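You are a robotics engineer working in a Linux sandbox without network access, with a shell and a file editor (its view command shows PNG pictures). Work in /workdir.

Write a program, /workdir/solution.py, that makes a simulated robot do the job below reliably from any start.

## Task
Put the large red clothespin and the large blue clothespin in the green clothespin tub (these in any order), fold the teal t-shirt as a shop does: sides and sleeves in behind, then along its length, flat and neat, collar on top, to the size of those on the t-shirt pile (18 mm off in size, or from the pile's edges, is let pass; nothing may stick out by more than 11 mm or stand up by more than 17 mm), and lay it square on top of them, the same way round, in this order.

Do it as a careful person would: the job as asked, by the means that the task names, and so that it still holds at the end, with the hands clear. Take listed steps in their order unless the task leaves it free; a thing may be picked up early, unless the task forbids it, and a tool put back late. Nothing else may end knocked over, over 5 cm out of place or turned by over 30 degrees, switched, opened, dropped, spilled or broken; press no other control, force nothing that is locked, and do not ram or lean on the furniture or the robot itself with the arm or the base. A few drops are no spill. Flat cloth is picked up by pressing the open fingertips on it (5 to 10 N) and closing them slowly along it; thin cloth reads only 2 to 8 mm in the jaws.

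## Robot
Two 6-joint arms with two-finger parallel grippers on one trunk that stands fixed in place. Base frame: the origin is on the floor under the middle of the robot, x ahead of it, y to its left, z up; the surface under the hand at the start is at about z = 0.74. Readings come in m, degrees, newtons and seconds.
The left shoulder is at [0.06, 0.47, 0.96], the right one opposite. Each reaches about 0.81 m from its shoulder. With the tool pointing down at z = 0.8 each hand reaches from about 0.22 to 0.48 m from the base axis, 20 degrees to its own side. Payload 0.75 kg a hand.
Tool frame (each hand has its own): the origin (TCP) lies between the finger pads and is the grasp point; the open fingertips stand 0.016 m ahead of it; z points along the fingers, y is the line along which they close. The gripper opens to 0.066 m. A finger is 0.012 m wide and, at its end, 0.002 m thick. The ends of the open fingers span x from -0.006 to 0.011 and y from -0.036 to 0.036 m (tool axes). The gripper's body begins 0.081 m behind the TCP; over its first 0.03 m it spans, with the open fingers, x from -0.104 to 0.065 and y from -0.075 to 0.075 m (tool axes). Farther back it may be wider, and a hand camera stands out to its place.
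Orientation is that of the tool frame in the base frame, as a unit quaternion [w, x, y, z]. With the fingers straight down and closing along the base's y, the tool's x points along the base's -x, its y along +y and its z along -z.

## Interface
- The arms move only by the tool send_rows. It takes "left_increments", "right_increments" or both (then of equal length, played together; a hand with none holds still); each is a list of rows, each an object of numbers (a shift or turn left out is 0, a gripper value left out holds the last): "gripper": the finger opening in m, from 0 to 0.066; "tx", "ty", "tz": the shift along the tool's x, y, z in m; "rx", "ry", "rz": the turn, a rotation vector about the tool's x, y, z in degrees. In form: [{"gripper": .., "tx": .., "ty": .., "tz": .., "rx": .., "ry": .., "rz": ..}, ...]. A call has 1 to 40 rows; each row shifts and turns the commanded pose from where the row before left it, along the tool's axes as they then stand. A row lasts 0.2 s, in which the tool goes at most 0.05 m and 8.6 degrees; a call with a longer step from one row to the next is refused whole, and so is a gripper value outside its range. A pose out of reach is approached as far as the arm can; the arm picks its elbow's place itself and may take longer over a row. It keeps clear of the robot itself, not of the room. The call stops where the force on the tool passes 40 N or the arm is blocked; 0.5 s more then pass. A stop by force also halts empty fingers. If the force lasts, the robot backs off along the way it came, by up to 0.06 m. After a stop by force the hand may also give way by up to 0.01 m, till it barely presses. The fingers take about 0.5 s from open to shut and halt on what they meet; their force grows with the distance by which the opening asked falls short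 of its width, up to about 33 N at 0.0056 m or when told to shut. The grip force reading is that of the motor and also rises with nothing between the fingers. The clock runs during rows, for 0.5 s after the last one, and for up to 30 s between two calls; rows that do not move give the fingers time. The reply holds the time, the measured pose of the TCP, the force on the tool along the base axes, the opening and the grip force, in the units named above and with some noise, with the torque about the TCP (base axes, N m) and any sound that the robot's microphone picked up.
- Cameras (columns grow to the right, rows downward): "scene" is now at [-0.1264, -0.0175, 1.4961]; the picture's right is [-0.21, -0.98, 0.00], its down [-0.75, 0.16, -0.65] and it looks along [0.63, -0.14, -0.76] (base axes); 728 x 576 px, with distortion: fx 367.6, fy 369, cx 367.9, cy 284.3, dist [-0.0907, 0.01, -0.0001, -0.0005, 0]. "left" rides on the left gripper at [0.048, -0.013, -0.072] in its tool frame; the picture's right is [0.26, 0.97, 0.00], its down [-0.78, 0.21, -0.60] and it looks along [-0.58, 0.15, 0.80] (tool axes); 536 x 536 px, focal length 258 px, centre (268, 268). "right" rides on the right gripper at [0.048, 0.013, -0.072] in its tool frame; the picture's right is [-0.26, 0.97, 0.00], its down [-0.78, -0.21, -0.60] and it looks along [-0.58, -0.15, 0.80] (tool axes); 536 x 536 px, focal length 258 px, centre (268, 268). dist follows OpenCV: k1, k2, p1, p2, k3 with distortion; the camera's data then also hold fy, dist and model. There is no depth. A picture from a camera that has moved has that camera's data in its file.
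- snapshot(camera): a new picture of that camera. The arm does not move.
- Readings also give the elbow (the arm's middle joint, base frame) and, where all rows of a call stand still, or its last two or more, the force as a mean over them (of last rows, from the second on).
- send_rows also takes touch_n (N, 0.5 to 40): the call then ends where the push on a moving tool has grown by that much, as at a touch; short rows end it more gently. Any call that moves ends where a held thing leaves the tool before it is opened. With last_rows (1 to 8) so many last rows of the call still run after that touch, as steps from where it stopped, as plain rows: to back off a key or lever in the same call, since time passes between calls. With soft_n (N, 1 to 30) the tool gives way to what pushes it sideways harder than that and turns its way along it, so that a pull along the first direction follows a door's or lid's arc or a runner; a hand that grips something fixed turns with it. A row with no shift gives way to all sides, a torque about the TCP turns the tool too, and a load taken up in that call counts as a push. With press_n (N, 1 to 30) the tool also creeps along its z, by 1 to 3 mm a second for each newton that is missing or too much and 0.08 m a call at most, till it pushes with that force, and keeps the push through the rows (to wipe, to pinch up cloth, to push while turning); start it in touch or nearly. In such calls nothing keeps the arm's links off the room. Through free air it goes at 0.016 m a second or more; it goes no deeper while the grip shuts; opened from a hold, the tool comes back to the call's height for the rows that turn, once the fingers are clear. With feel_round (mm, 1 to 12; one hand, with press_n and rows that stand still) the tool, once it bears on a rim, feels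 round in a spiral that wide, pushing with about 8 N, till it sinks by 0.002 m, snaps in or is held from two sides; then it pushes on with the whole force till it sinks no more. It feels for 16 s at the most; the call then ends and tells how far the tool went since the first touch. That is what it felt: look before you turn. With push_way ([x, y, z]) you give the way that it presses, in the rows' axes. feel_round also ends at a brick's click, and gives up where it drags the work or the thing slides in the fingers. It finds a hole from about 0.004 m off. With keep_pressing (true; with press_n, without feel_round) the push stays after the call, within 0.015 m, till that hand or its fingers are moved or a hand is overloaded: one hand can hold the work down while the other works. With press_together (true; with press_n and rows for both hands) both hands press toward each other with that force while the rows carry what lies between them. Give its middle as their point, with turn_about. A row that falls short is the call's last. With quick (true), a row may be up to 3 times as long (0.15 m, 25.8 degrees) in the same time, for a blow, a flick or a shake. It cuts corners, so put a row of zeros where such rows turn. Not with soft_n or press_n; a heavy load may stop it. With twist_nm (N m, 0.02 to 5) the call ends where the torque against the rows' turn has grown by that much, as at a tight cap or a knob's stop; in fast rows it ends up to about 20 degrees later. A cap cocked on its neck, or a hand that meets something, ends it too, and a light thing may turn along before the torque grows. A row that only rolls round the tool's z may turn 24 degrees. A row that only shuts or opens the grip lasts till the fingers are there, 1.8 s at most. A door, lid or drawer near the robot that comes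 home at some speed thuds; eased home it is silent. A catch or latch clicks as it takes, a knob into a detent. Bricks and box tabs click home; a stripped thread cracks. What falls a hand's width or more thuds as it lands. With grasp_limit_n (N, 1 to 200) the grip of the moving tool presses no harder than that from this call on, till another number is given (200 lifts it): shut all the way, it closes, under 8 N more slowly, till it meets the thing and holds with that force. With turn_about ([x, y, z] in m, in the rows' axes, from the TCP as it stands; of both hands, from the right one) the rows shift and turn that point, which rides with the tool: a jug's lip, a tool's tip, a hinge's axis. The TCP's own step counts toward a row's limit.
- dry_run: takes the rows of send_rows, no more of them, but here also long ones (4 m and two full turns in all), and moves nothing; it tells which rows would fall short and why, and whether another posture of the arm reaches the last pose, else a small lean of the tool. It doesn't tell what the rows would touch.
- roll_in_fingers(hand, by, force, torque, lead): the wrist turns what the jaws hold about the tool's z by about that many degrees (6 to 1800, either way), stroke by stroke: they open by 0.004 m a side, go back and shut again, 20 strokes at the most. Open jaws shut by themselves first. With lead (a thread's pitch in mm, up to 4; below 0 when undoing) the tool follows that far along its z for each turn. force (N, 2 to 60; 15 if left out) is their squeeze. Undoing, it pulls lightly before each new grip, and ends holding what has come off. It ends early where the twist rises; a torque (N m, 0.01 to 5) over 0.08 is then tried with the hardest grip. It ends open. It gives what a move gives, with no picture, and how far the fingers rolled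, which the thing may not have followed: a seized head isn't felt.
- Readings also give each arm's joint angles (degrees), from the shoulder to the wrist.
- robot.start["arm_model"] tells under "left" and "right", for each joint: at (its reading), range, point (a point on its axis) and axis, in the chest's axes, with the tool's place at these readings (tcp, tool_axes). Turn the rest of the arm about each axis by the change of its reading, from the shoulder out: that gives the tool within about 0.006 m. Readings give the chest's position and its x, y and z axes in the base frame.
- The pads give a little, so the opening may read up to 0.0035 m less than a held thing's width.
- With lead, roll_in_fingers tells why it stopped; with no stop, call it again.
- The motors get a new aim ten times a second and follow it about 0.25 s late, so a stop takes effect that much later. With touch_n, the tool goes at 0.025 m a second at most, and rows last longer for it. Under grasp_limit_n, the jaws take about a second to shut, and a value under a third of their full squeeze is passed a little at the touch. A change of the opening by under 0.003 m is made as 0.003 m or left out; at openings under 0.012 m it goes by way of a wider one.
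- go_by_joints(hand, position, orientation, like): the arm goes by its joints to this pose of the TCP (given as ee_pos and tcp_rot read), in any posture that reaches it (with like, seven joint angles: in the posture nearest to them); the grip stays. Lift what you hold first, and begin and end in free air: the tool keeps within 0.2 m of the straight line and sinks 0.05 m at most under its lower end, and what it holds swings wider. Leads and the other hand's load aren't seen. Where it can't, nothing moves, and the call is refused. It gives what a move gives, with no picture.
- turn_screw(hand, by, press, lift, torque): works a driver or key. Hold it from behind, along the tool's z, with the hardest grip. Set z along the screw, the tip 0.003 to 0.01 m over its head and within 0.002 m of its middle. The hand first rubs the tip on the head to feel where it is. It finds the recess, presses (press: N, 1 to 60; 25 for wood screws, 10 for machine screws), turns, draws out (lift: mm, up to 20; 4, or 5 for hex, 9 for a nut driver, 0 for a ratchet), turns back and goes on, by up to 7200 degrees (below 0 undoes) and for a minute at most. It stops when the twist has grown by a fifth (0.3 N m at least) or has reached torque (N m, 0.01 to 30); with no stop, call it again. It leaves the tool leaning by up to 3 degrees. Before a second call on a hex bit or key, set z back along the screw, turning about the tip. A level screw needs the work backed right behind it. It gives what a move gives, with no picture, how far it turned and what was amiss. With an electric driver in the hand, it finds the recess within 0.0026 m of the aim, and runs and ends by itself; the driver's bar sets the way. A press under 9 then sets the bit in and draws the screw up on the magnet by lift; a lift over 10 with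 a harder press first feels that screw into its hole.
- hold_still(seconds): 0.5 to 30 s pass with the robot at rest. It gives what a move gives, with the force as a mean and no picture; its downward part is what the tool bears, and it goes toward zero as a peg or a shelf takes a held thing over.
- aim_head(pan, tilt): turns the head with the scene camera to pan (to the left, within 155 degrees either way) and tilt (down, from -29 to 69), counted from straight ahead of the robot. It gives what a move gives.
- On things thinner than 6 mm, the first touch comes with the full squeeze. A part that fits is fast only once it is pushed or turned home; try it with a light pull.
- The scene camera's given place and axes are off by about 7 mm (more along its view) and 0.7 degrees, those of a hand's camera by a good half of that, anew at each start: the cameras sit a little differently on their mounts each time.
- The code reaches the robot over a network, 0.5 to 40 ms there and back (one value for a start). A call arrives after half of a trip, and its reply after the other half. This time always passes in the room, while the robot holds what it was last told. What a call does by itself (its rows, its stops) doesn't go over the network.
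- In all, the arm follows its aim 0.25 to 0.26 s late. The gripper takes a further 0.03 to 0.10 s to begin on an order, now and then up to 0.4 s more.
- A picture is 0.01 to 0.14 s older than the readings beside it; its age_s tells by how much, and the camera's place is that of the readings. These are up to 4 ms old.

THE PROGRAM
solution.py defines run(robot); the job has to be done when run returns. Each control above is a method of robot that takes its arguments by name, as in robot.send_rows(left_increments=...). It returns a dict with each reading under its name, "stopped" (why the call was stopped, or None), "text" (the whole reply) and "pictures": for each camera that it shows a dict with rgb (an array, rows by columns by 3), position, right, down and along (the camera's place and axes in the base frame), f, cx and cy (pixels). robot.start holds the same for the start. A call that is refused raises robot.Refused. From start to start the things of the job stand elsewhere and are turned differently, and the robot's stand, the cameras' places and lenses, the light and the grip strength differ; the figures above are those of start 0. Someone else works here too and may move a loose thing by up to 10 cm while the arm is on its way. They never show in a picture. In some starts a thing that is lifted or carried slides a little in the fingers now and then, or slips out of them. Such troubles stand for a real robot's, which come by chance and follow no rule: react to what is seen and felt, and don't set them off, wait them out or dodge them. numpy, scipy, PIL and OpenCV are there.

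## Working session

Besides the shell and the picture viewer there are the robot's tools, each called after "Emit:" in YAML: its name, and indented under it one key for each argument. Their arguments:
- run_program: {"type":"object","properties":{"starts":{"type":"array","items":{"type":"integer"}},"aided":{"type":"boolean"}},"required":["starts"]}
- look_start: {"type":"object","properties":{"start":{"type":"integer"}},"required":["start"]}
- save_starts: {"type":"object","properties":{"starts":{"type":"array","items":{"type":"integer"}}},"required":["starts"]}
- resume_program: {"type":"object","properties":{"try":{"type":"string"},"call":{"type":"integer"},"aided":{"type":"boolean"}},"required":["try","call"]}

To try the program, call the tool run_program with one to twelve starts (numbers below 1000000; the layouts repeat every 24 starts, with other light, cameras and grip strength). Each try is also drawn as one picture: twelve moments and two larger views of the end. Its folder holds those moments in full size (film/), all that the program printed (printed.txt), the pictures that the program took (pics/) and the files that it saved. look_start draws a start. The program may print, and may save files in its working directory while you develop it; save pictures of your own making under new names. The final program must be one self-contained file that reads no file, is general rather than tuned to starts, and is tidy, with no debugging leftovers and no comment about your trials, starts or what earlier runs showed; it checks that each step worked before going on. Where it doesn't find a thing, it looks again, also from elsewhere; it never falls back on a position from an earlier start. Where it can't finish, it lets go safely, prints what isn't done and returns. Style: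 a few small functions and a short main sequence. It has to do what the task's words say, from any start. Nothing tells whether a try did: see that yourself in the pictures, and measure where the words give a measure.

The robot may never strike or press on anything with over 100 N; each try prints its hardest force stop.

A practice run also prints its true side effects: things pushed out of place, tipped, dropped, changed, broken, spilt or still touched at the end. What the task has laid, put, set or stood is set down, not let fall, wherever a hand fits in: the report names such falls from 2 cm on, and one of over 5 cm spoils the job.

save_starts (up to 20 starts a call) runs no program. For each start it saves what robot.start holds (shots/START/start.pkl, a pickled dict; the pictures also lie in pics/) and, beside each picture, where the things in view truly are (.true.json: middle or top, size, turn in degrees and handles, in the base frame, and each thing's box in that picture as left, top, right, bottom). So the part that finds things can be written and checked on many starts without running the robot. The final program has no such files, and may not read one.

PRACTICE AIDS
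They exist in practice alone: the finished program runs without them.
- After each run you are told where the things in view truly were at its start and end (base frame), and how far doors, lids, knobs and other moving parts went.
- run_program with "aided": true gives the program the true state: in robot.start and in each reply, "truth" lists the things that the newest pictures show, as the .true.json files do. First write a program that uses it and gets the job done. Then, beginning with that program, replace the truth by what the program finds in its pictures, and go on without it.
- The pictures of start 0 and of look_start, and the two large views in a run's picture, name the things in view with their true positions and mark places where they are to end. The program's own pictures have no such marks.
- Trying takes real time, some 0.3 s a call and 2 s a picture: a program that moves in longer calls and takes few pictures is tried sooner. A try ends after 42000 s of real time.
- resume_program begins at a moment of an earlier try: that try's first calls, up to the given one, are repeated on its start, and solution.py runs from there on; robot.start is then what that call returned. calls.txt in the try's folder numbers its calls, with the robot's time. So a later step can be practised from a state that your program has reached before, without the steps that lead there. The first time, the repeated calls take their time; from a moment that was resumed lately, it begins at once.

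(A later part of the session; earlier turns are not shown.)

```bash
cd /workdir; cat src/d_shirt.py
```

```text
# ---------------------------------------------------------------- pinching cloth

def on_cloth(hand, point, yaw=None):
    """The fingertips on a point of the table, leaning if they can so that both touch it."""
    way = radial(hand, point)
    if yaw is not None and abs(near_angle(yaw, way) - way) < 40:
        way = near_angle(yaw, way)
    pose = reach(hand, point + UP * (TABLE + 0.012), yaw, toward=way)
    return shifted(pose, point + UP * TABLE - tips(pose))


def sunk(poses, opening, depth):
    """The poses with their lower fingertips this far below what they stand on."""
    return {h: landed(pose, opening, tips(pose)[2] - depth) for h, pose in poses.items()}


def pressed(poses, opening, depth, slant):
    """Sunk poses that allow for the arm: it is stiffer near its shoulder, and pressing makes the fingertips creep away from it."""
    def press(hand, pose):
        down = depth * min(1, apart(pose, SHOULDER[hand]) / 0.46) ** 1.5
        return landed(shifted(pose, -unit(radial(hand, pose)) * slant * down), opening, tips(pose)[2] - down)

    return {h: press(h, pose) for h, pose in poses.items()}


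def hover(arms, poses, opening):
    """Holds the open hands just over the cloth and corrects their poses for what the arms lag."""
    low = sunk(poses, opening, 0)
    arms.play(leg(raised(low, 0.075), opening), leg(raised(low, 0.027)))
    return {h: moved(h, pose, (arms.aim[h] - arms.pose(h))[:3] * [0.6, 0.6, 0.8]) for h, pose in poses.items()}


def nip(arms, poses, opening, least, slant=0.0, lift=0.0):
    """Presses the open fingertips on the cloth and closes them slowly along it, harder where they catch too little."""
    todo = poses
    for depth in (0.012, 0.018, 0.025):
        arms.play(leg(sunk(todo, opening, -0.015), opening), leg(sunk(todo, opening, -0.003)),
                  leg(pressed(todo, opening, depth - 0.003, slant), step=0.016),
                  leg(pressed(todo, 0.014, depth + 0.003, slant), 0.014, rows=3), leg(pressed(todo, 0, depth, slant), 0.0))
        if lift:
            arms.play(leg(sunk(poses, 0, -lift), rows=2))
        todo = {h: pose for h, pose in todo.items() if arms.width(h) < least}
        if not todo or depth > 0.02:
            break
        opening = min(opening + 0.007, 0.066)
        if lift:
            arms.play(leg(sunk(poses, 0, 0), rows=2))
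        arms.play(leg(sunk(todo, 0, 0), 0.03, rows=2), leg(sunk(todo, opening, -0.03), opening))
    need(all(map(arms.holds, poses)), 'the fingers caught no cloth')


def within_reach(hand, point, scene):
    """The point, or else the nearest one on the cloth's edge that the hand can reach."""
    outline = cloth(scene, TABLE + 0.004 + point[2]) + UP * point[2]
    points = np.vstack([point, inward(outline, outline, 0.012)])
    points = points[(apart(points.T, SHOULDER[hand]) < 0.715) & (points[:, 0] > 0.275)]
    need(len(points), 'the t-shirt is out of reach')
    return points[apart(points.T, point).argmin()]


def pinch(arms, scene, points, yaws=None, least=0.0015):
    """Takes the cloth at these points, which each hand looks for again from close by."""
    points = {h: within_reach(h, point, scene) for h, point in points.items()}
    need(len(points) == 1 or apart(*points.values()) > 0.16 and points['left'][1] > points['right'][1] - 0.18, 'the hands would meet')
    poses = hover(arms, {h: on_cloth(h, point, yaws and yaws[h]) for h, point in points.items()}, 0.042)
    for hand, point in points.items():
        off = offset(scene, arms.look(hand), point + UP * (TABLE + 0.006), 'teal')
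        arms.learn(scene, off)
        poses[hand] = tips_over(moved(hand, poses[hand], off), tips(poses[hand]) + off)
    nip(arms, poses, 0.042, least)
    return {h: at(tips(pose), 0) for h, pose in poses.items()}


def carry(arms, *legs):
    arms.play(*legs)
    need(all(map(arms.holds, HANDS)), 'the t-shirt slipped out')


# ---------------------------------------------------------------- laying the shirt out

def lay_toward(arms, site):
    """Lifts the shirt between both hands and lays it down toward the robot."""
    left, right = (at(tips(arms.aim[h]), 0) for h in HANDS)
    span, angle, yaws = apart(left, right), near_angle(heading(left - right), 90, 360), {h: arms.aim[h][3] for h in HANDS}

    def hold(point, z, part=1.0, lean=0):
        turn = (92 - angle) * part
        return leg(pair(point, span, angle + turn, z, {h: yaws[h] + turn / 2 for h in HANDS}, lean), step=0.04)

    carry(arms, hold((left + right) / 2, 0.9, 0.1), hold([0.48, site.y + 0.06], 1.15, 0.55, 20),
          hold([0.68, site.y], 1.2, lean=20), leg(HANDS, rows=2),
          *(hold([site.near + x, site.y], z) for x, z in ((0.36, 1.1), (0.18, 0.91), (0.04, 0.79), (0, 0.768))))
    let_go(arms)


def take_trailing(arms, holder, angle):
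    """Draws the shirt out with one hand and takes the tip that trails with the other."""
    way = ((0.44, 0.05, 1.0), (0.42, -0.07, 1.28), (0.42, -0.07, 1.28), (0.4, 0.17, 1.07), (0.38, 0.38, 0.86))
    dangle(arms, holder, *([x, y * SIDE[holder], z] for x, y, z in way))
    scene = arms.look()
    outline = cloth(scene)
    pinch(arms, scene, {OTHER[holder]: inward(tip(outline, angle), outline, 0.012)})


def drag(arms, scene, hand, point, to):
    pinch(arms, scene, {hand: point})
    arms.play(leg(raised({hand: arms.aim[hand]}, 0.04)), leg({hand: reach(hand, at(to, 0.775), arms.aim[hand][3])}, step=0.03))
    let_go(arms, hands=[hand])


def spread(arms, site, scene, outline):
    """Draws a heap out by a tip, takes the tip that trails and lays the shirt down between the two."""
    twice, site.handled = site.handled, True
    first = inward(tip(outline, 85), outline, 0.016)
    if apart(first, SHOULDER['left']) > 0.695:
        drag(arms, scene, 'right', first, [0.45, 0.08])
        scene, outline = search(arms, 'the t-shirt', cloth)
        first = inward(tip(outline, 85), outline, 0.016)
    pinch(arms, scene, {'left': first}, {'left': heading(first - outline.mean(0)) - 105})
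    holder, angle = 'left', -50
    if twice:
        take_trailing(arms, 'left', -90)
        arms.play(leg({'left': moved('left', arms.aim['left'], -UP * 0.09)}))
        let_go(arms, hands=['left'])
        holder, angle = 'right', 90
    for tries_left in (2, 1, 0):
        try:
            take_trailing(arms, holder, angle)
            return lay_toward(arms, site)
        except Miss:
            if not (tries_left and arms.holds(holder)):
                raise
            let_go(arms, hands=[OTHER[holder]])


def turn_over(arms, site, scene, outline):
    """Lays a shirt that is spread askew down anew, by its far tip and the end that lies farther from it."""
    far = tip(outline, 0)
    end = max(tip(outline, 90), tip(outline, -90), key=lambda point: apart(point, far))
    points = sorted((inward(point, outline, 0.012) for point in (far, end)), key=lambda point: -point[1])
    pinch(arms, scene, dict(zip(HANDS, points)))
    lay_toward(arms, site)


def hem_corners(outline, angle):
    """The hem's corners, shared out so that the hands reach least far."""
    corners = [inward(tip(outline, angle + 180 + aside), outline, 0.008) for aside in (-45, 45)]
    shares = [dict(zip(HANDS, order)) for order in (corners, corners[::-1]) if order[0][1] > order[1][1] - 0.12]
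    return min(shares, key=lambda share: max(apart(share[h], SHOULDER[h]) for h in HANDS))


def draw_left(arms, site, scene, outline):
    """Brings a hem that lies to the right within reach of the left hand."""
    point = inward(tip(outline, 90, 0.03), outline, 0.008)
    drag(arms, scene, 'left', point, [min(point[0], 0.5), min(point[1] + 0.15, site.left - 0.02)])


def lay_by_hem(arms, site, scene, outline, angle):
    """Lets the shirt hang from the hem's corners and lays it down away from the robot."""
    points = pinch(arms, scene, hem_corners(outline, angle))
    span, end = apart(*points.values()), min(site.near + 0.39, 0.685)
    span += np.clip(0.305 - span, 0, 0.018)
    way = ((0.47, 1.0, 20), (0.32, 1.27, 35), (0.2, 1.27, 35), (0.2, 1.27, 35), (0.28, 1.16, 25),
           (end - 0.17, 0.91, 20), (end - 0.04, 0.79, 20), (end, 0.765, 20))
    carry(arms, *(leg(pair([x, site.y * (0.7 - x) / 0.5], span, 90, z, lean=lean), rows=2) for x, z, lean in way))
    let_go(arms)


def draw_up(arms, scene, hem, shoulder, angle):
    """Draws a shoulder that hangs over the table's edge up by the hem; returns a new picture and the shoulder in it."""
    pinch(arms, scene, {'left': hem})
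    arms.play(leg({'left': moved('left', arms.aim['left'], unit(angle + 212) * 0.115 + UP * 0.05)}, step=0.025))
    scene = arms.look()
    return scene, shoulder + unit(angle) * (ends(cloth(scene), shoulder, angle, 0)[1] - 0.014)


def lay_by_side(arms, site, scene, outline, angle, side):
    """Takes one side by hem and shoulder and lays it nearest to the robot, the collar to the right."""
    corner, angle = side_line(outline, angle, side)
    u, v = unit(angle), unit(angle + 90) * side
    neck = collar(outline, corner - v * BODY_WIDTH / 2, angle) if side > 0 else None
    aside = -0.022 if neck is None else (neck - corner) @ v + 0.15
    hem = corner - v * 0.016 + u * (ends(outline, corner, angle, -0.022 * side)[0] + 0.016)
    shoulder = corner + v * (aside - 0.005) + u * (ends(outline, corner, angle, aside * side)[1] - 0.014)
    while apart(hem, SHOULDER['left']) > 0.68 and apart(hem, corner) < 0.08:
        hem = hem + u * 0.003
    need(apart(hem, shoulder) > 0.25, 'the side of the t-shirt is not seen')
    points = {'left': hem}
    if side < 0 and shoulder[0] < site.near - 0.04:
        scene, shoulder = draw_up(arms, scene, points.pop('left'), shoulder + v * 0.012, angle)
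    pinch(arms, scene, {**points, 'right': shoulder - u * max(site.near - shoulder[0], 0) * (side < 0)})
    lay_toward(arms, site)


def fold_lines(outline, angle):
    """The frame of a shirt that lies crosswise, taken from its far edge, and its neck (or None)."""
    corner, angle = side_line(outline, angle, 1)
    origin = corner - unit(angle + 90) * BODY_WIDTH / 2
    return origin, angle, collar(outline, origin, angle)


def lies_ready(scene, outline, origin, angle, neck):
    """Whether the far edge is straight, the collar in the middle and the front up."""
    u, v = ((outline - origin) @ unit(angle + turn) for turn in (0, 90))
    straight = v[(abs(u - 0.145) < 0.095) & (v > 0.1)].std() < 0.0045
    return straight and abs((neck - origin) @ unit(angle + 90)) < 0.04 and front_rib(scene, neck, angle) > 0.027


def next_move(scene, outline, moves):
    """The step and its arguments that bring the shirt nearer to lying flat and crosswise, front up; None if it does."""
    (angle, misfit), size = hem_angle(outline), area(outline)
    if misfit < 0.013 and abs(angle + 90) < 30 and size > 0.11:
        origin, axis, neck = fold_lines(outline, angle)
        if size > 0.135 and neck is not None and lies_ready(scene, outline, origin, axis, neck):
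            return None
        if neck is not None or misfit < 0.0095:
            return lay_by_side, angle, 1
    if misfit < 0.008 and abs(angle + 180) < 30 and np.ptp(outline @ unit(angle)) > 0.435:
        return lay_by_side, angle, -1
    if misfit < (0.011 if size > 0.085 else 0.008) and abs(angle + 90) > 30:
        far = unit(angle)[1] > 0.7 and apart(hem_corners(outline, angle)['left'], SHOULDER['left']) > 0.675
        return (draw_left,) if far and draw_left not in moves[-1:] else (lay_by_hem, angle)
    return (turn_over,) if moves and np.ptp(outline[:, 1]) > 0.42 else (spread,)


def lay_out(arms, site):
    moves = []
    while len(moves) < 18:
        scene, outline = search(arms, 'the t-shirt', cloth)
        move = next_move(scene, outline, moves)
        if move is None:
            return scene
        repeats = 2 if move[0] is turn_over else 4
        step, *args = (spread,) if moves[-repeats:] == [move[0]] * repeats else move
        moves.append(step)
        try:
            attempt(arms, 1, step, site, scene, outline, *args)
        except Miss:
            moves.append(step)
    raise Miss('the t-shirt does not come to lie flat')


# ---------------------------------------------------------------- folding

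def take_far_fold(arms, scene):
    """Lifts the shirt at hem and shoulder by the line on which its far side is to fold; returns that line's length."""
    outline = cloth(scene)
    origin, angle, neck = fold_lines(outline, hem_angle(outline)[0])
    u, v = unit(angle), unit(angle + 90)
    at_shoulder = FAR_FOLD - 0.003 + (neck - origin) @ v
    points = {'left': origin + v * FAR_FOLD + u * (ends(outline, origin, angle, FAR_FOLD)[0] + 0.014),
              'right': origin + v * at_shoulder + u * (ends(outline, origin, angle, at_shoulder)[1] - 0.017)}
    yaws = {'left': angle, 'right': angle + 180}
    points = pinch(arms, scene, points, yaws, 0.0033)
    span = apart(*points.values()) + 0.014
    carry(arms, leg(pair(sum(points.values()) / 2 - v * 0.04, span, angle + 180, 0.9, yaws), step=0.035))
    return span


def far_fold_at(site, span, x, z, backs=(0, 0), step=0.03):
    """The held line so far beyond the strip's near edge and above the table."""
    u, v = unit(STRIP_ANGLE), unit(STRIP_ANGLE + 90)
    return leg({h: reach(h, at(site.strip, TABLE + z) + u * along + v * (x - 0.099 - back), STRIP_ANGLE + 90 - 90 * SIDE[h])
                for h, along, back in zip(HANDS, (-0.228, span - 0.228), backs)}, step=step)


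def lay_in_z(arms, site, span, wider):
    """Lets the shirt hang from its far fold, drags the near side straight and lays the rest back over it, so that both sides go in behind."""
    def hold(x, z, step, more=wider, backs=(0, SHOULDER_BACK)):
        return far_fold_at(site, span, x - more / 2, z + more, backs, step)

    carry(arms, far_fold_at(site, span, 0.15, 0.2, step=0.04), hold(0.245, 0.41, 0.04, 0), leg(HANDS, rows=2),
          hold(0.21, 0.37, 0.027, 0), hold(0.055, 0.205, 0.028, 0), hold(-0.05, 0.208, 0.027), hold(-0.035, 0.168, 0.027),
          hold(0.074, 0.116, 0.022, backs=(0, 0)), hold(0.13, 0.066, 0.022, backs=(0, 0)),
          far_fold_at(site, span, 0.19 + wider / 2, 0.028, step=0.022))


def fold_sides(arms, site, scene):
    span, wider = take_far_fold(arms, scene), STRIP_WIDTH - 0.189
    for _ in range(4):
        lay_in_z(arms, site, span, wider)
        lack = STRIP_WIDTH - np.diff(edges(cloth(arms.look(), TABLE + 0.008), site.strip, STRIP_ANGLE, (-0.04, 0.04))).mean()
        if abs(lack) < 0.005:
            break
        wider = min(wider + np.clip(0.6 * lack, -0.01, 0.01), FAR_FOLD - 0.07)
    let_go(arms, 0.022)


def edges(outline, origin, angle, stations):
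    """How far to the left of a line the outline's right and left edges lie, at these distances along it."""
    return np.array([ends(outline, origin + unit(angle) * along, angle + 90, 0) for along in stations])


def strip_of(scene):
    """Outline, direction and cross-fold middle of the shirt with its sides folded in."""
    outline = cloth(scene, TABLE + 0.008)
< truncated lines 298-306 >
...oss_middle(angle, middle, pitch):
    """Both hands on the strip's cross fold, leaning apart to come close; the right one leans back by this pitch."""
    v = unit(angle + 90)
    for span in np.arange(GRIP_SPAN, 0.14, 0.004):
        poses = {h: straddling(h, at(middle, TABLE) + v * s * span / 2, angle, 38, pitch * (s < 0), (1, 12, 3)) for h, s in SIDE.items()}
        if sum(SIDE[h] * (pose[:3] + rot(pose).apply(GRIPPER_CORNER)) for h, pose in poses.items()) @ v > 0.008:
            break
    return poses


def take_middle(arms, angle, middle):
    """Pinches all layers of the strip. The hands line up by seeing each other, and the stretched right one levels its fingertips."""
    hover(arms, across_middle(angle, middle, PRESS_PITCH), BITE)
    pics = {h: arms.look(h) for h in HANDS}
    left, right = (tips_aside(pics[OTHER[h]], tips(arms.pose(h)), angle, BITE) for h in HANDS)
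    ahead = np.clip(0.7 * (left - right), -0.02, 0.02) - 0.003
    poses = hover(arms, across_middle(angle, middle, PRESS_PITCH - horizon_tilt(pics['right'])), BITE)
    nip(arms, {h: shifted(pose, -unit(angle) * SIDE[h] * ahead / 2) for h, pose in poses.items()}, BITE, 0.0048, 0.65, 0.018)


class Hang:
    """The strip as it hangs folded in half between the hands."""

    def __init__(self, arms, angle, middle):
        v = unit(angle + 90)
        self.asides = {h: (tips(arms.pose(h)) - middle) @ v for h in HANDS}
        self.outs = {h: -SIDE[h] * np.degrees(np.arcsin(rot(arms.aim[h]).apply(UP) @ v)) for h in HANDS}
        self.roll, self.wider, self.skew, self.aside = 22, 0.018, 0.003, -0.002

    def at(self, point, z, angle, pitch=0, roll=1.0, part=1.0, step=0.03):
        """The fold's middle at this point; where the left hand falls short, the right one stays beside it."""
        u, v, poses = unit(angle), unit(angle + 90), {}
        for h, s in SIDE.items():
            off = v * self.asides[h] + (v * self.wider + u * self.skew) * s * part / 2
            poses[h] = straddling(h, at(point, z) + off, angle, self.outs[h] + roll * self.roll, pitch, (1, 1.2, 3))
            point = tips(poses[h]) - off
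        return leg(poses, step=step)

    def over(self, pile, along, height, pitch, roll=1.0, step=0.022):
        """The fold so far beyond the pile's near edge and above its top."""
        middle, yaw = pile
        point = middle + unit(yaw) * (along - PILE_LENGTH / 2) + unit(yaw + 90) * self.aside * min(along / 0.2, 1)
        return self.at(point, PILE_TOP + height, yaw, pitch, roll, step=step)


def lift_middle(arms, hang, angle, middle, pile):
    turn = pile[1] - angle
    carry(arms, hang.at(middle, 0.82, angle, roll=0, part=0.5, step=0.02),
          hang.at([0.37, middle[1] - 0.03], 0.99, angle + turn * 0.2, 8, 0.1), hang.at([0.41, 0.03], 1.055, angle + turn * 0.55, 15, 0.2),
          hang.at([0.47, -0.06], 1.06, angle + turn * 0.9, 28, 0.6))


def drape(arms, hang, pile):
    """Lets the hanging ends down behind the pile's far edge and draws the fold nearly to its near edge."""
    carry(arms, hang.over(pile, 0.278, 0.272, 38, step=0.035), leg(HANDS, rows=2), hang.over(pile, 0.278, 0.215, 36),
          hang.over(pile, 0.23, 0.195, 32), hang.over(pile, 0.167, 0.15, 26), hang.over(pile, 0.1, 0.088, 19, 0.8),
          hang.over(pile, 0.06, 0.054, 15, 0.6), hang.over(pile, 0.038, 0.038, 14, 0.5, 0.015))


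def to_go(arms, hand, middle, yaw):
    """How far a hand's camera sees the held fold from its place over the pile's near edge."""
    u, v, cells = unit(yaw), unit(yaw + 90), square(70, 0.001)[:, 50:91]
    edge = at(middle, PILE_TOP - 0.01) - u * 0.112 + v * 0.06 * SIDE[hand]
    points = edge + u * cells[..., :1] + v * cells[..., 1:2]
    seen = points[signs(arms.look(hand), points, 'orange') > 0]
    return tips(arms.pose(hand)) @ u - (np.percentile(seen @ u, 0.5) if len(seen) > 30 else edge @ u) - 0.02


def drape_evenly(arms, hang, pile):
    """Drapes the strip again until its far end has spread without a pleat and lies in the pile's middle."""
    for drapes in range(1, 8):
        drape(arms, hang, pile)
        scene = arms.look()
        sides = edges(cloth(scene, PILE_TOP + 0.014), *pile, (0.05, 0.07, 0.09))
        aside, width = (sides.max() + sides.min()) / 2, np.ptp(sides)
        even = drapes > 3 or abs(aside) < 0.006 and width > PILE_WIDTH + (0.004 if drapes == 1 else -0.006)
        if drapes == 7 or even and pleat(scene, *pile, 0.01) < PLEAT:
            return
        hang.skew = np.clip(hang.skew + aside, -0.02, 0.02)
        hang.aside -= np.clip(0.45 * aside, -0.01, 0.01)
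        carry(arms, hang.over(pile, 0.1, 0.13, 20, 0.8, 0.04), hang.over(pile, 0.18, 0.21, 31, step=0.04))


def lay_on_pile(arms, strip, pile):
    """Lifts the strip, which folds it in half, and draws it over the pile with the hem's half below."""
    _, angle, middle = strip
    take_middle(arms, angle, middle)
    hang = Hang(arms, angle, middle)
    lift_middle(arms, hang, angle, middle, pile)
    drape_evenly(arms, hang, pile)
    for part, most, down in ((0.8, 0.035, 0.004), (1.0, 0.012, 0.01)):
        pulls = {h: np.clip(part * to_go(arms, h, *pile), -0.003, most) for h in HANDS}
        arms.play(leg({h: moved(h, arms.aim[h], -unit(pile[1]) * pull - UP * down) for h, pull in pulls.items()}, step=0.01))
    leave_fold(arms)
    pat_flat(arms, *pile)
    check_side(arms, *pile)
    check_top(arms, *pile)


def leave_fold(arms):
    arms.play(leg(HANDS, 0.03, rows=3),
              leg({h: moved(h, arms.aim[h], UP * 0.007 - rot(arms.aim[h]).apply(UP) * 0.035) for h in HANDS}, step=0.014))
    park(arms)


def pat_flat(arms, middle, yaw):
    """Presses the fold and then the rest of the folded shirt down with the open fingertips."""
    spots = ((-0.095, -0.045, 0), (-0.095, 0.045, 0), (-0.075, 0, 0), (-0.05, -0.08, 90), (0.04, -0.085, 90),
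             (0.04, 0.085, 90), (-0.05, 0.08, 90), (-0.04, 0, 0), (0.02, 0, 0))
    legs = []
    for u, v, turn in spots:
        pose = reach('right', at(middle + unit(yaw) * u + unit(yaw + 90) * v, 0.8), yaw + turn)
        above, down = ({'right': landed(pose, 0.066, PILE_TOP + height)} for height in (0.054, 0.002))
        legs += [leg(above, 0.066), leg(down, step=0.02), leg(['right']), leg(above)]
    arms.play(leg(raised(legs[0][0], 0.05)), *legs, leg(raised(legs[-1][0], 0.07)))


def check_side(arms, middle, yaw):
    """Looks at the stack from the right for cloth that hangs down or stands up; the pile below tells how the camera is tilted."""
    beside = middle - unit(yaw + 90) * 0.18
    arms.play(*(leg({'right': straddling('right', at(beside, z), yaw, out, 0, (1, 12, 3))}) for z, out in ((0.9, 60), (0.827, 69))))
    pic, cells = arms.look('right'), square(250, 0.001)[130:330]
    park(arms, ['right'])
    points = middle + cells[..., :1] * UP + cells[..., 1:2] * unit(yaw)
    shirt, pile = (cloth(pic, 0.8, colour, points[:rows]) @ np.c_[unit(yaw), UP] for colour, rows in (('teal', 200), ('orange or yellow', 110)))
    pile = cv2.moments(pile.astype(np.float32))
    need(pile['m00'] > 0.016, 'the t-shirt hangs over the side of the pile')
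    tilt = pile['mu11'] / pile['mu20'] + 0.06
    top = (shirt[:, 1] - (shirt[:, 0] - pile['m10'] / pile['m00']) * tilt).max() - 0.765 * pile['m01'] / pile['m00']
    need(top < 0.0795, 'a crease stands up from the t-shirt')


def check_top(arms, middle, yaw):
    """Looks at the stack from above for pleats, for cloth that sticks out and for the shirt's size and place."""
    scene, cells = arms.look(), square(100, CELL)
    need(pleat(scene, middle, yaw, -0.07) < PLEAT, 'the t-shirt has a pleat')
    outline = cloth(scene, PILE_TOP + 0.014) - middle
    body, out, most = np.percentile([outline @ unit(yaw + turn) for turn in (0, 180, 90, -90)], (95, 98, 100), axis=1)
    need((most - body).max() < 0.012, 'a part of the t-shirt sticks out')
    out -= np.repeat([PILE_LENGTH, PILE_WIDTH], 2) / 2
    need(abs(np.r_[out, out[::2] + out[1::2]]).max() < LET_PASS, 'the t-shirt does not lie square on the pile')
    beside = np.maximum(abs(cells @ unit(yaw)) - PILE_LENGTH / 2, abs(cells @ unit(yaw + 90)) - PILE_WIDTH / 2) > LET_PASS
    need((signs(scene, at(middle, PILE_TOP - 0.01) + cells, 'orange')[beside] > 0).sum() < 150, 'the pile has been moved')


# ---------------------------------------------------------------- the pile

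def pile_outline(pic):
    """The outline of the pile's top t-shirt, or None."""
    for colour, z in (('orange', PILE_TOP - 0.01), ('teal', PILE_TOP + 0.012)):
        with suppress(Miss):
            outline = cloth(pic, z, colour, GRID[GRID[:, 0, 0] < 0.85][:, GRID[0, :, 1] < 0.05])
            if 0.036 < area(outline) < 0.06:
                return outline


def see_pile(arms):
    arms.play(leg({'right': reach('right', [0.6, -0.6, 1.12], 0)}))
    return search(arms, 'the t-shirt pile', pile_outline)[1]


def push_pile(arms, pile, goal, lean, lag):
    """Pushes the pile's side with both fingertips along the arc that ends at the goal; the hand comes down upright, clear of the wall."""
    (centre, yaw), turn = pile, goal[1] - pile[1]
    chord = (goal[0] - centre) / np.sinc(turn / 360)
    along, across = chord @ unit(yaw + turn / 2), chord @ unit(yaw + turn / 2 + 90)
    side = np.copysign(1, across)
    lever = np.clip((0.008 * np.radians(turn) - side * PILE_WIDTH / 2 * along) / (side * max(abs(across), 0.01)), -0.06, 0.06)

    def at_side(part, gap, height=0.002):
        now, mean = yaw + turn * part, yaw + turn * part / 2
        point = centre + (unit(mean) * along + unit(mean + 90) * across) * part * np.sinc(part * turn / 360)
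        point = point + unit(now) * lever - unit(now + 90) * side * (PILE_WIDTH / 2 + gap)
        pose = pose_at(at(point, 0.76), now + 90 * side, lean - 300 * max(gap - 0.006, 0), now + 90 * side)
        pose = moved('right', pose, toward=now)
        opening = min(0.066, 0.007 / (1e-6 + abs(rot(pose).apply([0, 1, 0])[2])))
        pose = landed(tips_over(pose, point), opening, TABLE + np.interp(apart(point, SHOULDER['right']), (0.32, 0.42), (0.005, 0.002)))
        return leg({'right': moved('right', pose, UP * (height - 0.002))}, opening, 0.02 if height < 0.01 else 0.045)

    arms.play(at_side(0, 0.043, 0.12), at_side(0, 0.043), *(at_side(part, 0.012 - (0.012 + lag) * part) for part in np.linspace(0, 1, 8)),
              at_side(1, 0.037), at_side(1, 0.037, 0.12))


def move_pile(arms, site, goal, slack=0):
    """The pile goes square to the side that is pushed, so a long way is made of two arcs; its last yaw may give way by slack."""
    lean, lag = (22, 0.011) if site.covered else (15, 0.003)
    for _ in range(7):
        middle, yaw = site.pile
        way, across = goal[0] - middle, unit(yaw + 90)
        if abs(way @ across) < 0.02:
            return
        square_on = near_angle(heading(way) - 90, 0)
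        stage = goal[0], np.clip(2 * square_on - yaw, goal[1] - slack, goal[1] + slack)
        if np.linalg.norm(way) > 0.19:
            turned = np.clip(2 * square_on - (yaw + goal[1]) / 2, -33, 46)
            stage = middle + unit((yaw + turned) / 2 + 90) * way[1] * 0.55, turned
        with suppress(Miss):
            attempt(arms, 1, push_pile, site.pile, stage, lean, lag)
        site.pile = box(see_pile(arms), (yaw + 2 * stage[1]) / 3)
        short = (stage[0] - site.pile[0]) @ across * np.sign(way @ across)
        lag = min(lag + np.clip(short - 0.012, 0, 0.015), 0.035)
    raise Miss('the t-shirt pile does not move')


def put_pile_back(arms, site):
    if site.pile_home:
        move_pile(arms, site, site.pile_home, 10)
        park(arms, ['right'])
        need(apart(site.pile[0], site.pile_home[0]) < 0.045, 'the pile is not where it stood')


def pull_off(arms, site):
    """Takes a badly laid t-shirt off the pile again, by a part that lies on the table if there is one."""
    scene, outline = search(arms, 'the t-shirt', cloth)
    hand, point = 'left', inward(tip(outline, 90), outline, 0.012)
    if apart(point, site.pile[0]) < 0.21:
        outline = cloth(scene, PILE_TOP + 0.014)
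        hand, point = 'right', outline.mean(0) + unit(site.pile[1] + 90) * 0.04 + UP * (PILE_TOP + 0.015 - TABLE)
    pinch(arms, scene, {hand: point})
    arms.play(leg(raised({hand: arms.aim[hand]}, 0.16)))
    lower_in_heap(arms, hand)
    need(arms.holds(hand), 'the t-shirt slipped out')
    let_go(arms)
    site.pile, site.covered = box(see_pile(arms), site.pile[1]), False


def fold_onto_pile(arms, site):
    """Folds the shirt and lays it on the pile, which is brought within reach of both hands for that."""
    if site.covered:
        attempt(arms, 3, pull_off, site)
    put_pile_back(arms, site)
    fold_sides(arms, site, lay_out(arms, site))
    strip = strip_of(arms.look())
    site.pile = box(see_pile(arms))
    site.pile_home = site.pile_home or site.pile
    move_pile(arms, site, (at([max(0.408, site.near + 0.088), strip[0][:, 1].min() - 0.108], 0), 17))
    site.covered = True
    lay_on_pile(arms, strip, site.pile)


# ---------------------------------------------------------------- the job

class Site:
    """Where on the table the work is done, and what has become of the shirt, the pile and the tub so far."""

    def __init__(self, arms):
        front, self.left = table_edges(arms.look())
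        self.near = max(0.285, front + 0.028)
        self.strip = at([max(0.41, front + 0.15), min(0.132, self.left - 0.26)], 0)
        self.y = np.clip(see_pile(arms)[:, 1].max() + 0.29, 0, 0.06)
        self.handled = self.covered = False
        self.pile = self.pile_home = self.tub_home = None
        park(arms, ['right'])


def stow_pins(arms, site):
    attempt(arms, 4, stow_pin, site, 'red', -0.014)
    attempt(arms, 4, stow_pin, site, 'blue', 0.014)


def clear_room(arms, site):
    site.tub_home = site.tub_home or find(arms, 'green', site)[1]
    aside = min(0.43, site.left - 0.08)
    carry_tub(arms, site, at([0.83 - 0.4 * aside, aside], 0))


def put_tub_back(arms, site):
    if site.tub_home:
        need((signs(arms.look(), at(site.tub_home[0], TABLE) + square(20, CELL), 'teal') > 0).mean() < 0.1, 'the t-shirt lies there')
        carry_tub(arms, site, site.tub_home[0])


def done(arms, what, tries, step, *args):
    """Whether a part of the job worked; if it did not, the hands have let go and that is printed."""
    try:
        return attempt(arms, tries, step, *args) or True
    except Miss as trouble:
        print(f'Not done: {what} ({trouble})')


def run(robot):
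    arms = Arms(robot)
    robot.aim_head(pan=0, tilt=46)
    park(arms)
    site = done(arms, 'any of the job', 2, Site)
    if site and done(arms, 'the clothespins and the t-shirt', 1, stow_pins, site):
        if done(arms, 'the t-shirt', 3, clear_room, site):
            done(arms, 'the t-shirt', 5, fold_onto_pile, site)
        done(arms, 'putting the pile back', 2, put_pile_back, site)
        done(arms, 'putting the tub back', 3, put_tub_back, site)
```

```bash
cd /workdir; cat src/a_geometry.py src/c_arms.py
```

```text
"""Puts the clothespins in their tub, then spreads the t-shirt, folds it and lays it on the pile.

A pose is [x, y, z, yaw, lean along x, lean along y], in m and degrees; with no lean the fingers point down.
A shirt's frame has its origin in the middle of the hem, u toward the collar and v across.
"""
import re
from contextlib import suppress

import cv2
import numpy as np
from scipy.spatial import cKDTree
from scipy.spatial.transform import Rotation as Rot

TABLE, PILE_TOP = 0.74, 0.781
BODY_WIDTH, SHIRT_LENGTH = 0.345, 0.485
PILE_LENGTH, PILE_WIDTH, LET_PASS = 0.244, 0.215, 0.018
# The shirt with its sides folded in: its width and direction, and how far apart and open the hands take it.
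STRIP_WIDTH, STRIP_ANGLE, GRIP_SPAN, BITE = 0.197, -76, 0.1, 0.06
FAR_FOLD, SHOULDER_BACK = 0.093, 0.009
# The degrees by which pressing down turns a hand at full stretch.
PRESS_PITCH = 2.5
# The contrast from which a shadow on the folded shirt counts as a pleat.
PLEAT = 0.175
HANDS = ('left', 'right')
SIDE = {'left': 1, 'right': -1}
OTHER = {'left': 'right', 'right': 'left'}
SHOULDER = {h: np.array([0.06, 0.47 * s, 0.96]) for h, s in SIDE.items()}
DOWN = Rot.from_matrix(np.diag([-1.0, 1.0, -1.0]))
UP = np.array([0.0, 0.0, 1.0])
FINGERTIPS, GRIPPER_CORNER = np.array([0.002, 0.0, 0.016]), np.array([-0.104, 0.0, -0.081])
# Lowest hue, highest hue and least saturation.
COLOURS = {'red': (-15, 12, 0.3), 'orange': (14, 27, 0.42), 'green': (110, 155, 0.33),
           'teal': (162, 203, 0.22), 'blue': (212, 240, 0.33), 'orange or yellow': (5, 65, 0.45)}
# Length, width, foot and top of the rigid things, by their colour.
THINGS = {'red': (0.084, 0.018, 0.745, 0.753), 'blue': (0.084, 0.018, 0.745, 0.753),
          'green': (0.124, 0.094, 0.744, 0.778)}
# The cameras that look for a thing in turn, and where the hands hold theirs for it.
LOOKOUTS = (('scene', None), ('left', (0.33, 0.3)), ('right', (0.3, -0.5)), ('right', (0.35, -0.1)),
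            ('left', (0.5, 0.15)), ('scene', None))
CELL = 0.002
GRID = np.stack(np.meshgrid(np.arange(0.1, 1.0, CELL), np.arange(-1.0, 0.75, CELL), [0.0], indexing='ij'), -1)[:, :, 0]


class Miss(Exception):
    """A step did not work."""


def need(condition, what):
    if not condition:
        raise Miss(what)


# ---------------------------------------------------------------- geometry

def unit(angle):
    return np.array([np.cos(np.radians(angle)), np.sin(np.radians(angle)), 0.0])


def heading(vector):
    return np.degrees(np.arctan2(vector[1], vector[0]))


def near_angle(angle, to, period=180.0):
    return to + (angle - to + period / 2) % period - period / 2


def at(point, z):
    return np.array([point[0], point[1], z], float)


def apart(p, q):
    return np.hypot(p[0] - q[0], p[1] - q[1])


def radial(hand, point):
    return heading(at(point, 0) - SHOULDER[hand])


def rot(pose):
    return Rot.from_rotvec([pose[5], -pose[4], 0], degrees=True) * Rot.from_euler('z', pose[3], degrees=True) * DOWN


def pose_at(point, yaw, lean=0.0, toward=0.0):
    return np.array([*point, yaw, *(lean * unit(toward))[:2]], float)


def pose_from(hand, point, turn):
    z = turn.apply(UP)
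    pose = pose_at(point, 0, np.degrees(np.arccos(np.clip(-z[2], -1, 1))), heading(z))
    pose[3] = near_angle(-np.degrees((rot(pose).inv() * turn).as_rotvec()[2]), radial(hand, point), 360)
    return pose


def shifted(pose, by):
    return pose + np.array([*by, 0, 0, 0])


def tips(pose):
    return pose[:3] + rot(pose).apply(FINGERTIPS)


def tips_over(pose, point):
    return shifted(pose, at(point, 0) - at(tips(pose), 0))


def landed(pose, opening, z):
    """The pose at the height at which its lowest fingertip is at z."""
    corners = rot(pose).apply([[x, y * opening / 2, 0.016] for x in (-0.006, 0.011) for y in (-1, 1)])
    return shifted(pose, UP * (z - corners[:, 2].min() - pose[2]))


def strain(hand, pose):
    """Above zero where the wrist is out of reach or the upper arm would lie too low."""
    wrist = pose[:3] - rot(pose).apply(UP * 0.2) - SHOULDER[hand]
    far = np.linalg.norm(wrist)
    upper_arm = np.arcsin(wrist[2] / far) + np.arccos(min((far ** 2 + 0.0035) / (0.6116 * far), 1))
    return max(far - 0.588, (np.radians(11) - upper_arm) * 0.05)


def moved(hand, pose, by=(0, 0, 0), toward=None):
    """The shifted pose, leaning as much more as its reach takes."""
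    pose = shifted(pose, by)
    degree = pose_at([0, 0, 0], 0, 1, radial(hand, pose) if toward is None else toward)
    while strain(hand, pose) > max(0, strain(hand, pose + degree)):
        pose = pose + degree
    return pose


def reach(hand, point, yaw=None, lean=0.0, toward=None):
    toward = radial(hand, point) if toward is None else toward
    return moved(hand, pose_at(point, radial(hand, point) if yaw is None else yaw, lean, toward), toward=toward)


def pair(middle, span, angle, z, yaws=None, lean=0):
    """Both hands on a level line that points from the right one to the left one at this angle."""
    return {h: reach(h, at(at(middle, 0) + unit(angle) * s * span / 2, z), yaws and yaws[h], lean)
            for h, s in SIDE.items()}


def straddling(hand, point, angle, out, pitch, cost):
    """The fingertips on a point, closing along angle and leaning out and back, as nearly as the wrist allows."""
    give = np.stack(np.meshgrid(np.arange(-30, 73, 3), np.arange(-39, 55, 3), np.arange(-20, 21, 5)), -1).reshape(-1, 3)
    tries = give[np.argsort(np.linalg.norm(give * cost, axis=1))] + [out, pitch, angle]
    yaw = -90 * SIDE[hand]
    for some in np.split(tries, [30, 600]):
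        turns = Rot.from_euler('xyz', some * [-SIDE[hand], -1, 1], degrees=True) * rot(pose_at(point, yaw))
        wrist = point - turns.apply(UP * 0.216) - SHOULDER[hand]
        far, way = np.linalg.norm(wrist, axis=1), np.arctan2(wrist[:, 1], wrist[:, 0])
        slope = np.arcsin(wrist[:, 2] / far) - np.arccos(np.minimum((far ** 2 - 0.0035) / (0.6 * far), 1))
        forearm = Rot.from_euler('ZY', np.c_[way, -np.pi / 2 - slope]) * DOWN
        roll, bend, twist = (forearm.inv() * turns).as_euler('ZYZ', degrees=True).T
        fits = (far < 0.588) & (turns.apply(UP)[:, 2] < -0.1) & (abs(roll) < 105)
        fits &= (bend * np.cos(np.radians(roll)) > 12) | (bend > 42)
        fits &= abs(near_angle(-twist, angle + yaw - np.degrees(way), 360)) < 166
        for i in np.flatnonzero(fits):
            pose = pose_from(hand, point - turns[i].apply(FINGERTIPS), turns[i])
            if strain(hand, pose) <= 0:
                return pose
    return straddling(hand, point - unit(radial(hand, point)) * 0.004, angle, out, pitch, cost)


# ---------------------------------------------------------------- the arms

def leg(poses, opening=None, step=0.045, rows=1):
    """A straight move of hands to their poses; hands that are only named stay where they are."""
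    return poses if isinstance(poses, dict) else dict.fromkeys(poses), opening, step, rows


def rows_needed(start, goal, step):
    way = np.linspace(start, goal, 5)
    turn = 4 * max(np.degrees((rot(a).inv() * rot(b)).magnitude()) for a, b in zip(way, way[1:]))
    return int(np.ceil(max(np.linalg.norm((goal - start)[:3]) / step, turn / 8)))


def row(start, goal):
    back = rot(start).inv()
    numbers = *back.apply((goal - start)[:3]), *(back * rot(goal)).as_rotvec(degrees=True)
    return dict(zip(('tx', 'ty', 'tz', 'rx', 'ry', 'rz'), map(float, numbers)))


class Arms:
    """The robot, with the poses that it was last told and what is known of its cameras' errors."""

    def __init__(self, robot):
        self.robot, self.reading, self.errors = robot, robot.start, []
        self.aim = {h: self.pose(h) for h in HANDS}
        pictures = robot.start['pictures']
        self.white = {camera: white_of(pic['rgb']) for camera, pic in pictures.items()}
        self.mount = {h: mount_error(pictures[h], self.pose(h), self.width(h)) for h in HANDS}

    def pose(self, hand):
        turn = Rot.from_quat(np.roll(self.reading[hand + '_tcp_rot'], -1))
        return pose_from(hand, self.reading[hand + '_ee_pos'], turn)

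    def width(self, hand):
        return min(self.reading[hand + '_grip_width'], 0.066)

    def holds(self, hand):
        return 0.0008 < self.width(hand) < 0.02

    def look(self, camera='scene'):
        pic = {**self.robot.snapshot(camera=camera)['pictures'][camera], 'camera': camera, 'white': self.white[camera]}
        if camera == 'scene':
            error = np.median(self.errors[-7:] or [np.zeros(3)], axis=0)
        else:
            error = self.mount[camera] @ [pic['right'], pic['down'], pic['along']]
        return {**pic, 'error': error, 'position': pic['position'] + error}

    def learn(self, pic, off):
        """Notes that a hand found a thing so far from where the picture showed it."""
        if pic['camera'] == 'scene' and np.linalg.norm(off) < 0.035:
            self.errors.append(pic['error'] + off)

    def play(self, *legs):
        """Plays the legs one after the other; a leg that is out of reach is followed as far as it goes."""
        rows = {h: [] for h in HANDS if any(h in poses for poses, *_ in legs)}
        widths, ends_at = {h: self.width(h) for h in rows}, [0]
        for poses, opening, step, count in legs:
            goals = {h: self.aim[h] if poses.get(h) is None else poses[h] for h in rows}
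            count = max(count, *(rows_needed(self.aim[h], goals[h], step) for h in rows))
            for h in rows:
                way = np.linspace(self.aim[h], goals[h], count + 1)
                rows[h] += map(row, way, way[1:])
                if h in poses and opening is not None and abs(opening - widths[h]) > 0.001:
                    for one, width in zip(rows[h][-count:], np.linspace(widths[h], opening, count + 1)[1:]):
                        one['gripper'] = widths[h] = float(width)
            self.aim.update(goals)
            ends_at.append(ends_at[-1] + count)
        for first in range(0, ends_at[-1], 40):
            try:
                self.reading = self.robot.send_rows(**{h + '_increments': rows[h][first:first + 40] for h in rows})
            except self.robot.Refused as refusal:
                self.reading = {**self.reading, 'stopped': f'refused: {refusal}'}
            short = re.search(r'out of reach.*?row (\d+)', self.reading['text'])
            if short or self.reading['stopped']:
                self.aim.update({h: self.pose(h) for h in rows})
                need(not self.reading['stopped'], self.reading['stopped'])
                played = np.searchsorted(ends_at, first + int(short[1]))
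                return self.play(leg(list(legs[played - 1][0]), legs[played - 1][1]), *legs[played:])


def raised(poses, by):
    return {h: moved(h, pose, UP * by) for h, pose in poses.items()}


def park(arms, hands=HANDS):
    arms.play(leg(raised({h: arms.aim[h] for h in hands}, 0.07)),
              leg({h: pose_at([0.33, 0.5 * SIDE[h], 1.0], 0) for h in hands}))


def let_go(arms, opening=0.035, hands=HANDS):
    arms.play(leg({h: shifted(arms.aim[h], UP * 0.003) for h in hands}, opening, rows=2))
    park(arms, hands)


def dangle(arms, hand, *way):
    """Leads the cloth that hangs from one hand through these points."""
    yaw = near_angle(arms.aim[hand][3], -40 * SIDE[hand], 360)
    arms.play(*(leg({hand: reach(hand, point, yaw, 20)}, rows=2) for point in way))


def lower_in_heap(arms, hand):
    y = 0.14 + 0.04 * SIDE[hand]
    dangle(arms, hand, [0.44, 0.05, 1.0], [0.45, y, 1.25], [0.45, y, 1.25], [0.45, y, 0.8])


def put_down(arms):
    """After a miss: lowers whatever is still held, lets go and clears the view."""
    holding = [h for h in HANDS if arms.holds(h)]
    with suppress(Miss):
        if len(holding) == 1 and arms.aim[holding[0]][2] > 0.87:
            let_go(arms, hands=[OTHER[holding[0]]])
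            lower_in_heap(arms, holding[0])
        if holding:
            arms.play(leg({h: moved(h, arms.aim[h], UP * min(0, 0.765 - arms.aim[h][2])) for h in holding}, step=0.02))
    with suppress(Miss):
        let_go(arms)


def attempt(arms, tries, step, *args):
    for tries_left in reversed(range(tries)):
        try:
            return step(arms, *args)
        except Miss:
            put_down(arms)
            if not tries_left:
                raise


def search(arms, what, see):
    """A picture and what is made out in it; the hands' cameras look from above where the head's fails."""
    for camera, point in LOOKOUTS:
        if point:
            arms.play(leg({camera: reach(camera, at(point, 1.08), 0)}, 0.066))
        pic = arms.look(camera)
        if point:
            park(arms, [camera])
        with suppress(Miss):
            seen = see(pic)
            if seen is not None:
                return pic, seen
    raise Miss(f'{what} is not seen')


# ---------------------------------------------------------------- clothespins and tub

def find(arms, colour, site):
    what = 'the tub' if colour == 'green' else f'the {colour} clothespin'
    return search(arms, what, lambda pic: locate(pic, colour, GRID[:, GRID[0, :, 1] < site.left]))


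def take(arms, pose, lift, thinnest):
    poses = {'left': shifted(pose, at(arms.aim['left'] - arms.pose('left'), 0) * 0.5)}
    arms.play(leg(raised(poses, 0.03)), leg(poses, step=0.015), leg(['left'], 0.0), leg(raised(poses, lift), step=0.03))
    need(thinnest < arms.width('left') < 0.022, 'the grip is empty')


def take_pin(arms, site, colour):
    """Comes down on a clothespin, looking at it again from two heights, and lifts it."""
    def on_pin(middle, yaw):
        return reach('left', at(middle, 0.757), near_angle(yaw, radial('left', middle)))

    pic, seen = find(arms, colour, site)
    pin = seen
    for height in (0.09, 0.035):
        poses = {'left': on_pin(*pin)}
        arms.play(leg(raised(poses, 0.09), 0.045), leg(raised(poses, height)))
        pin = locate(arms.look('left'), colour, pin[0] + square(90, CELL))
        need(pin, f'the {colour} clothespin is not where it was seen')
    arms.learn(pic, pin[0] - seen[0])
    take(arms, on_pin(*pin), 0.075, 0.01)


def over_tub(arms, site, tub, pose_for, opening=None):
    """Brings the left hand over the tub and follows it if it has been moved meanwhile."""
    arms.play(leg(raised({'left': pose_for(*tub)}, 0.07), opening))
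    for _ in range(4):
        before, tub = tub, locate(arms.look(), 'green', tub[0] + square(100, CELL), 0.3)
        if tub is None:
            arms.play(leg({'left': reach('left', [0.32, site.left - 0.08, 0.85])}))
            tub = find(arms, 'green', site)[1]
        arms.play(leg(raised({'left': pose_for(*tub)}, 0.07)))
        if apart(before[0], tub[0]) < 0.025 and abs(near_angle(before[1] - tub[1], 0)) < 15:
            return tub
    raise Miss('the tub is not where it was seen')


def stow_pin(arms, site, colour, aside):
    def in_lane(middle, yaw):
        yaw = near_angle(yaw, radial('left', middle))
        pose = reach('left', at(middle + unit(yaw + 90) * aside, 0.759), yaw)
        return moved('left', pose, at(pose[4:], 0) * 0.0002)

    pic, tub = find(arms, 'green', site)
    if in_tub(pic, tub, colour):
        return
    take_pin(arms, site, colour)
    tub = over_tub(arms, site, tub, in_lane)
    need(arms.holds('left'), f'the {colour} clothespin slipped out')
    poses = {'left': shifted(in_lane(*tub), at(arms.aim['left'] - arms.pose('left'), 0) * 0.5)}
    arms.play(leg(raised(poses, 0.06)), leg(poses, step=0.02), leg(['left'], rows=3), leg(['left'], 0.025, rows=2),
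              leg(raised(poses, 0.09)))
    need(in_tub(arms.look('left'), tub, colour), f'the {colour} clothespin is not in the tub')
    park(arms, ['left'])


def carry_tub(arms, site, goal):
    """Carries the tub by its nearer long wall, just clear of the table."""
    def on_wall(middle, yaw):
        way = radial('left', (middle + goal) / 2)
        wall = middle - unit(near_angle(yaw + 90, way)) * 0.048
        pose = moved('left', reach('left', at(wall, 0.777), near_angle(yaw, way)), goal - middle)
        return shifted(pose, middle - goal)

    tub = over_tub(arms, site, find(arms, 'green', site)[1], on_wall, 0.05)
    take(arms, on_wall(*tub), 0.015, 0.0008)
    poses = {'left': shifted(on_wall(*tub), goal - tub[0])}
    arms.play(leg(raised(poses, 0.015), step=0.03), leg(poses))
    let_go(arms, hands=['left'])
    need(apart(find(arms, 'green', site)[1][0], goal) < 0.035, 'the tub is not where it should be')
```

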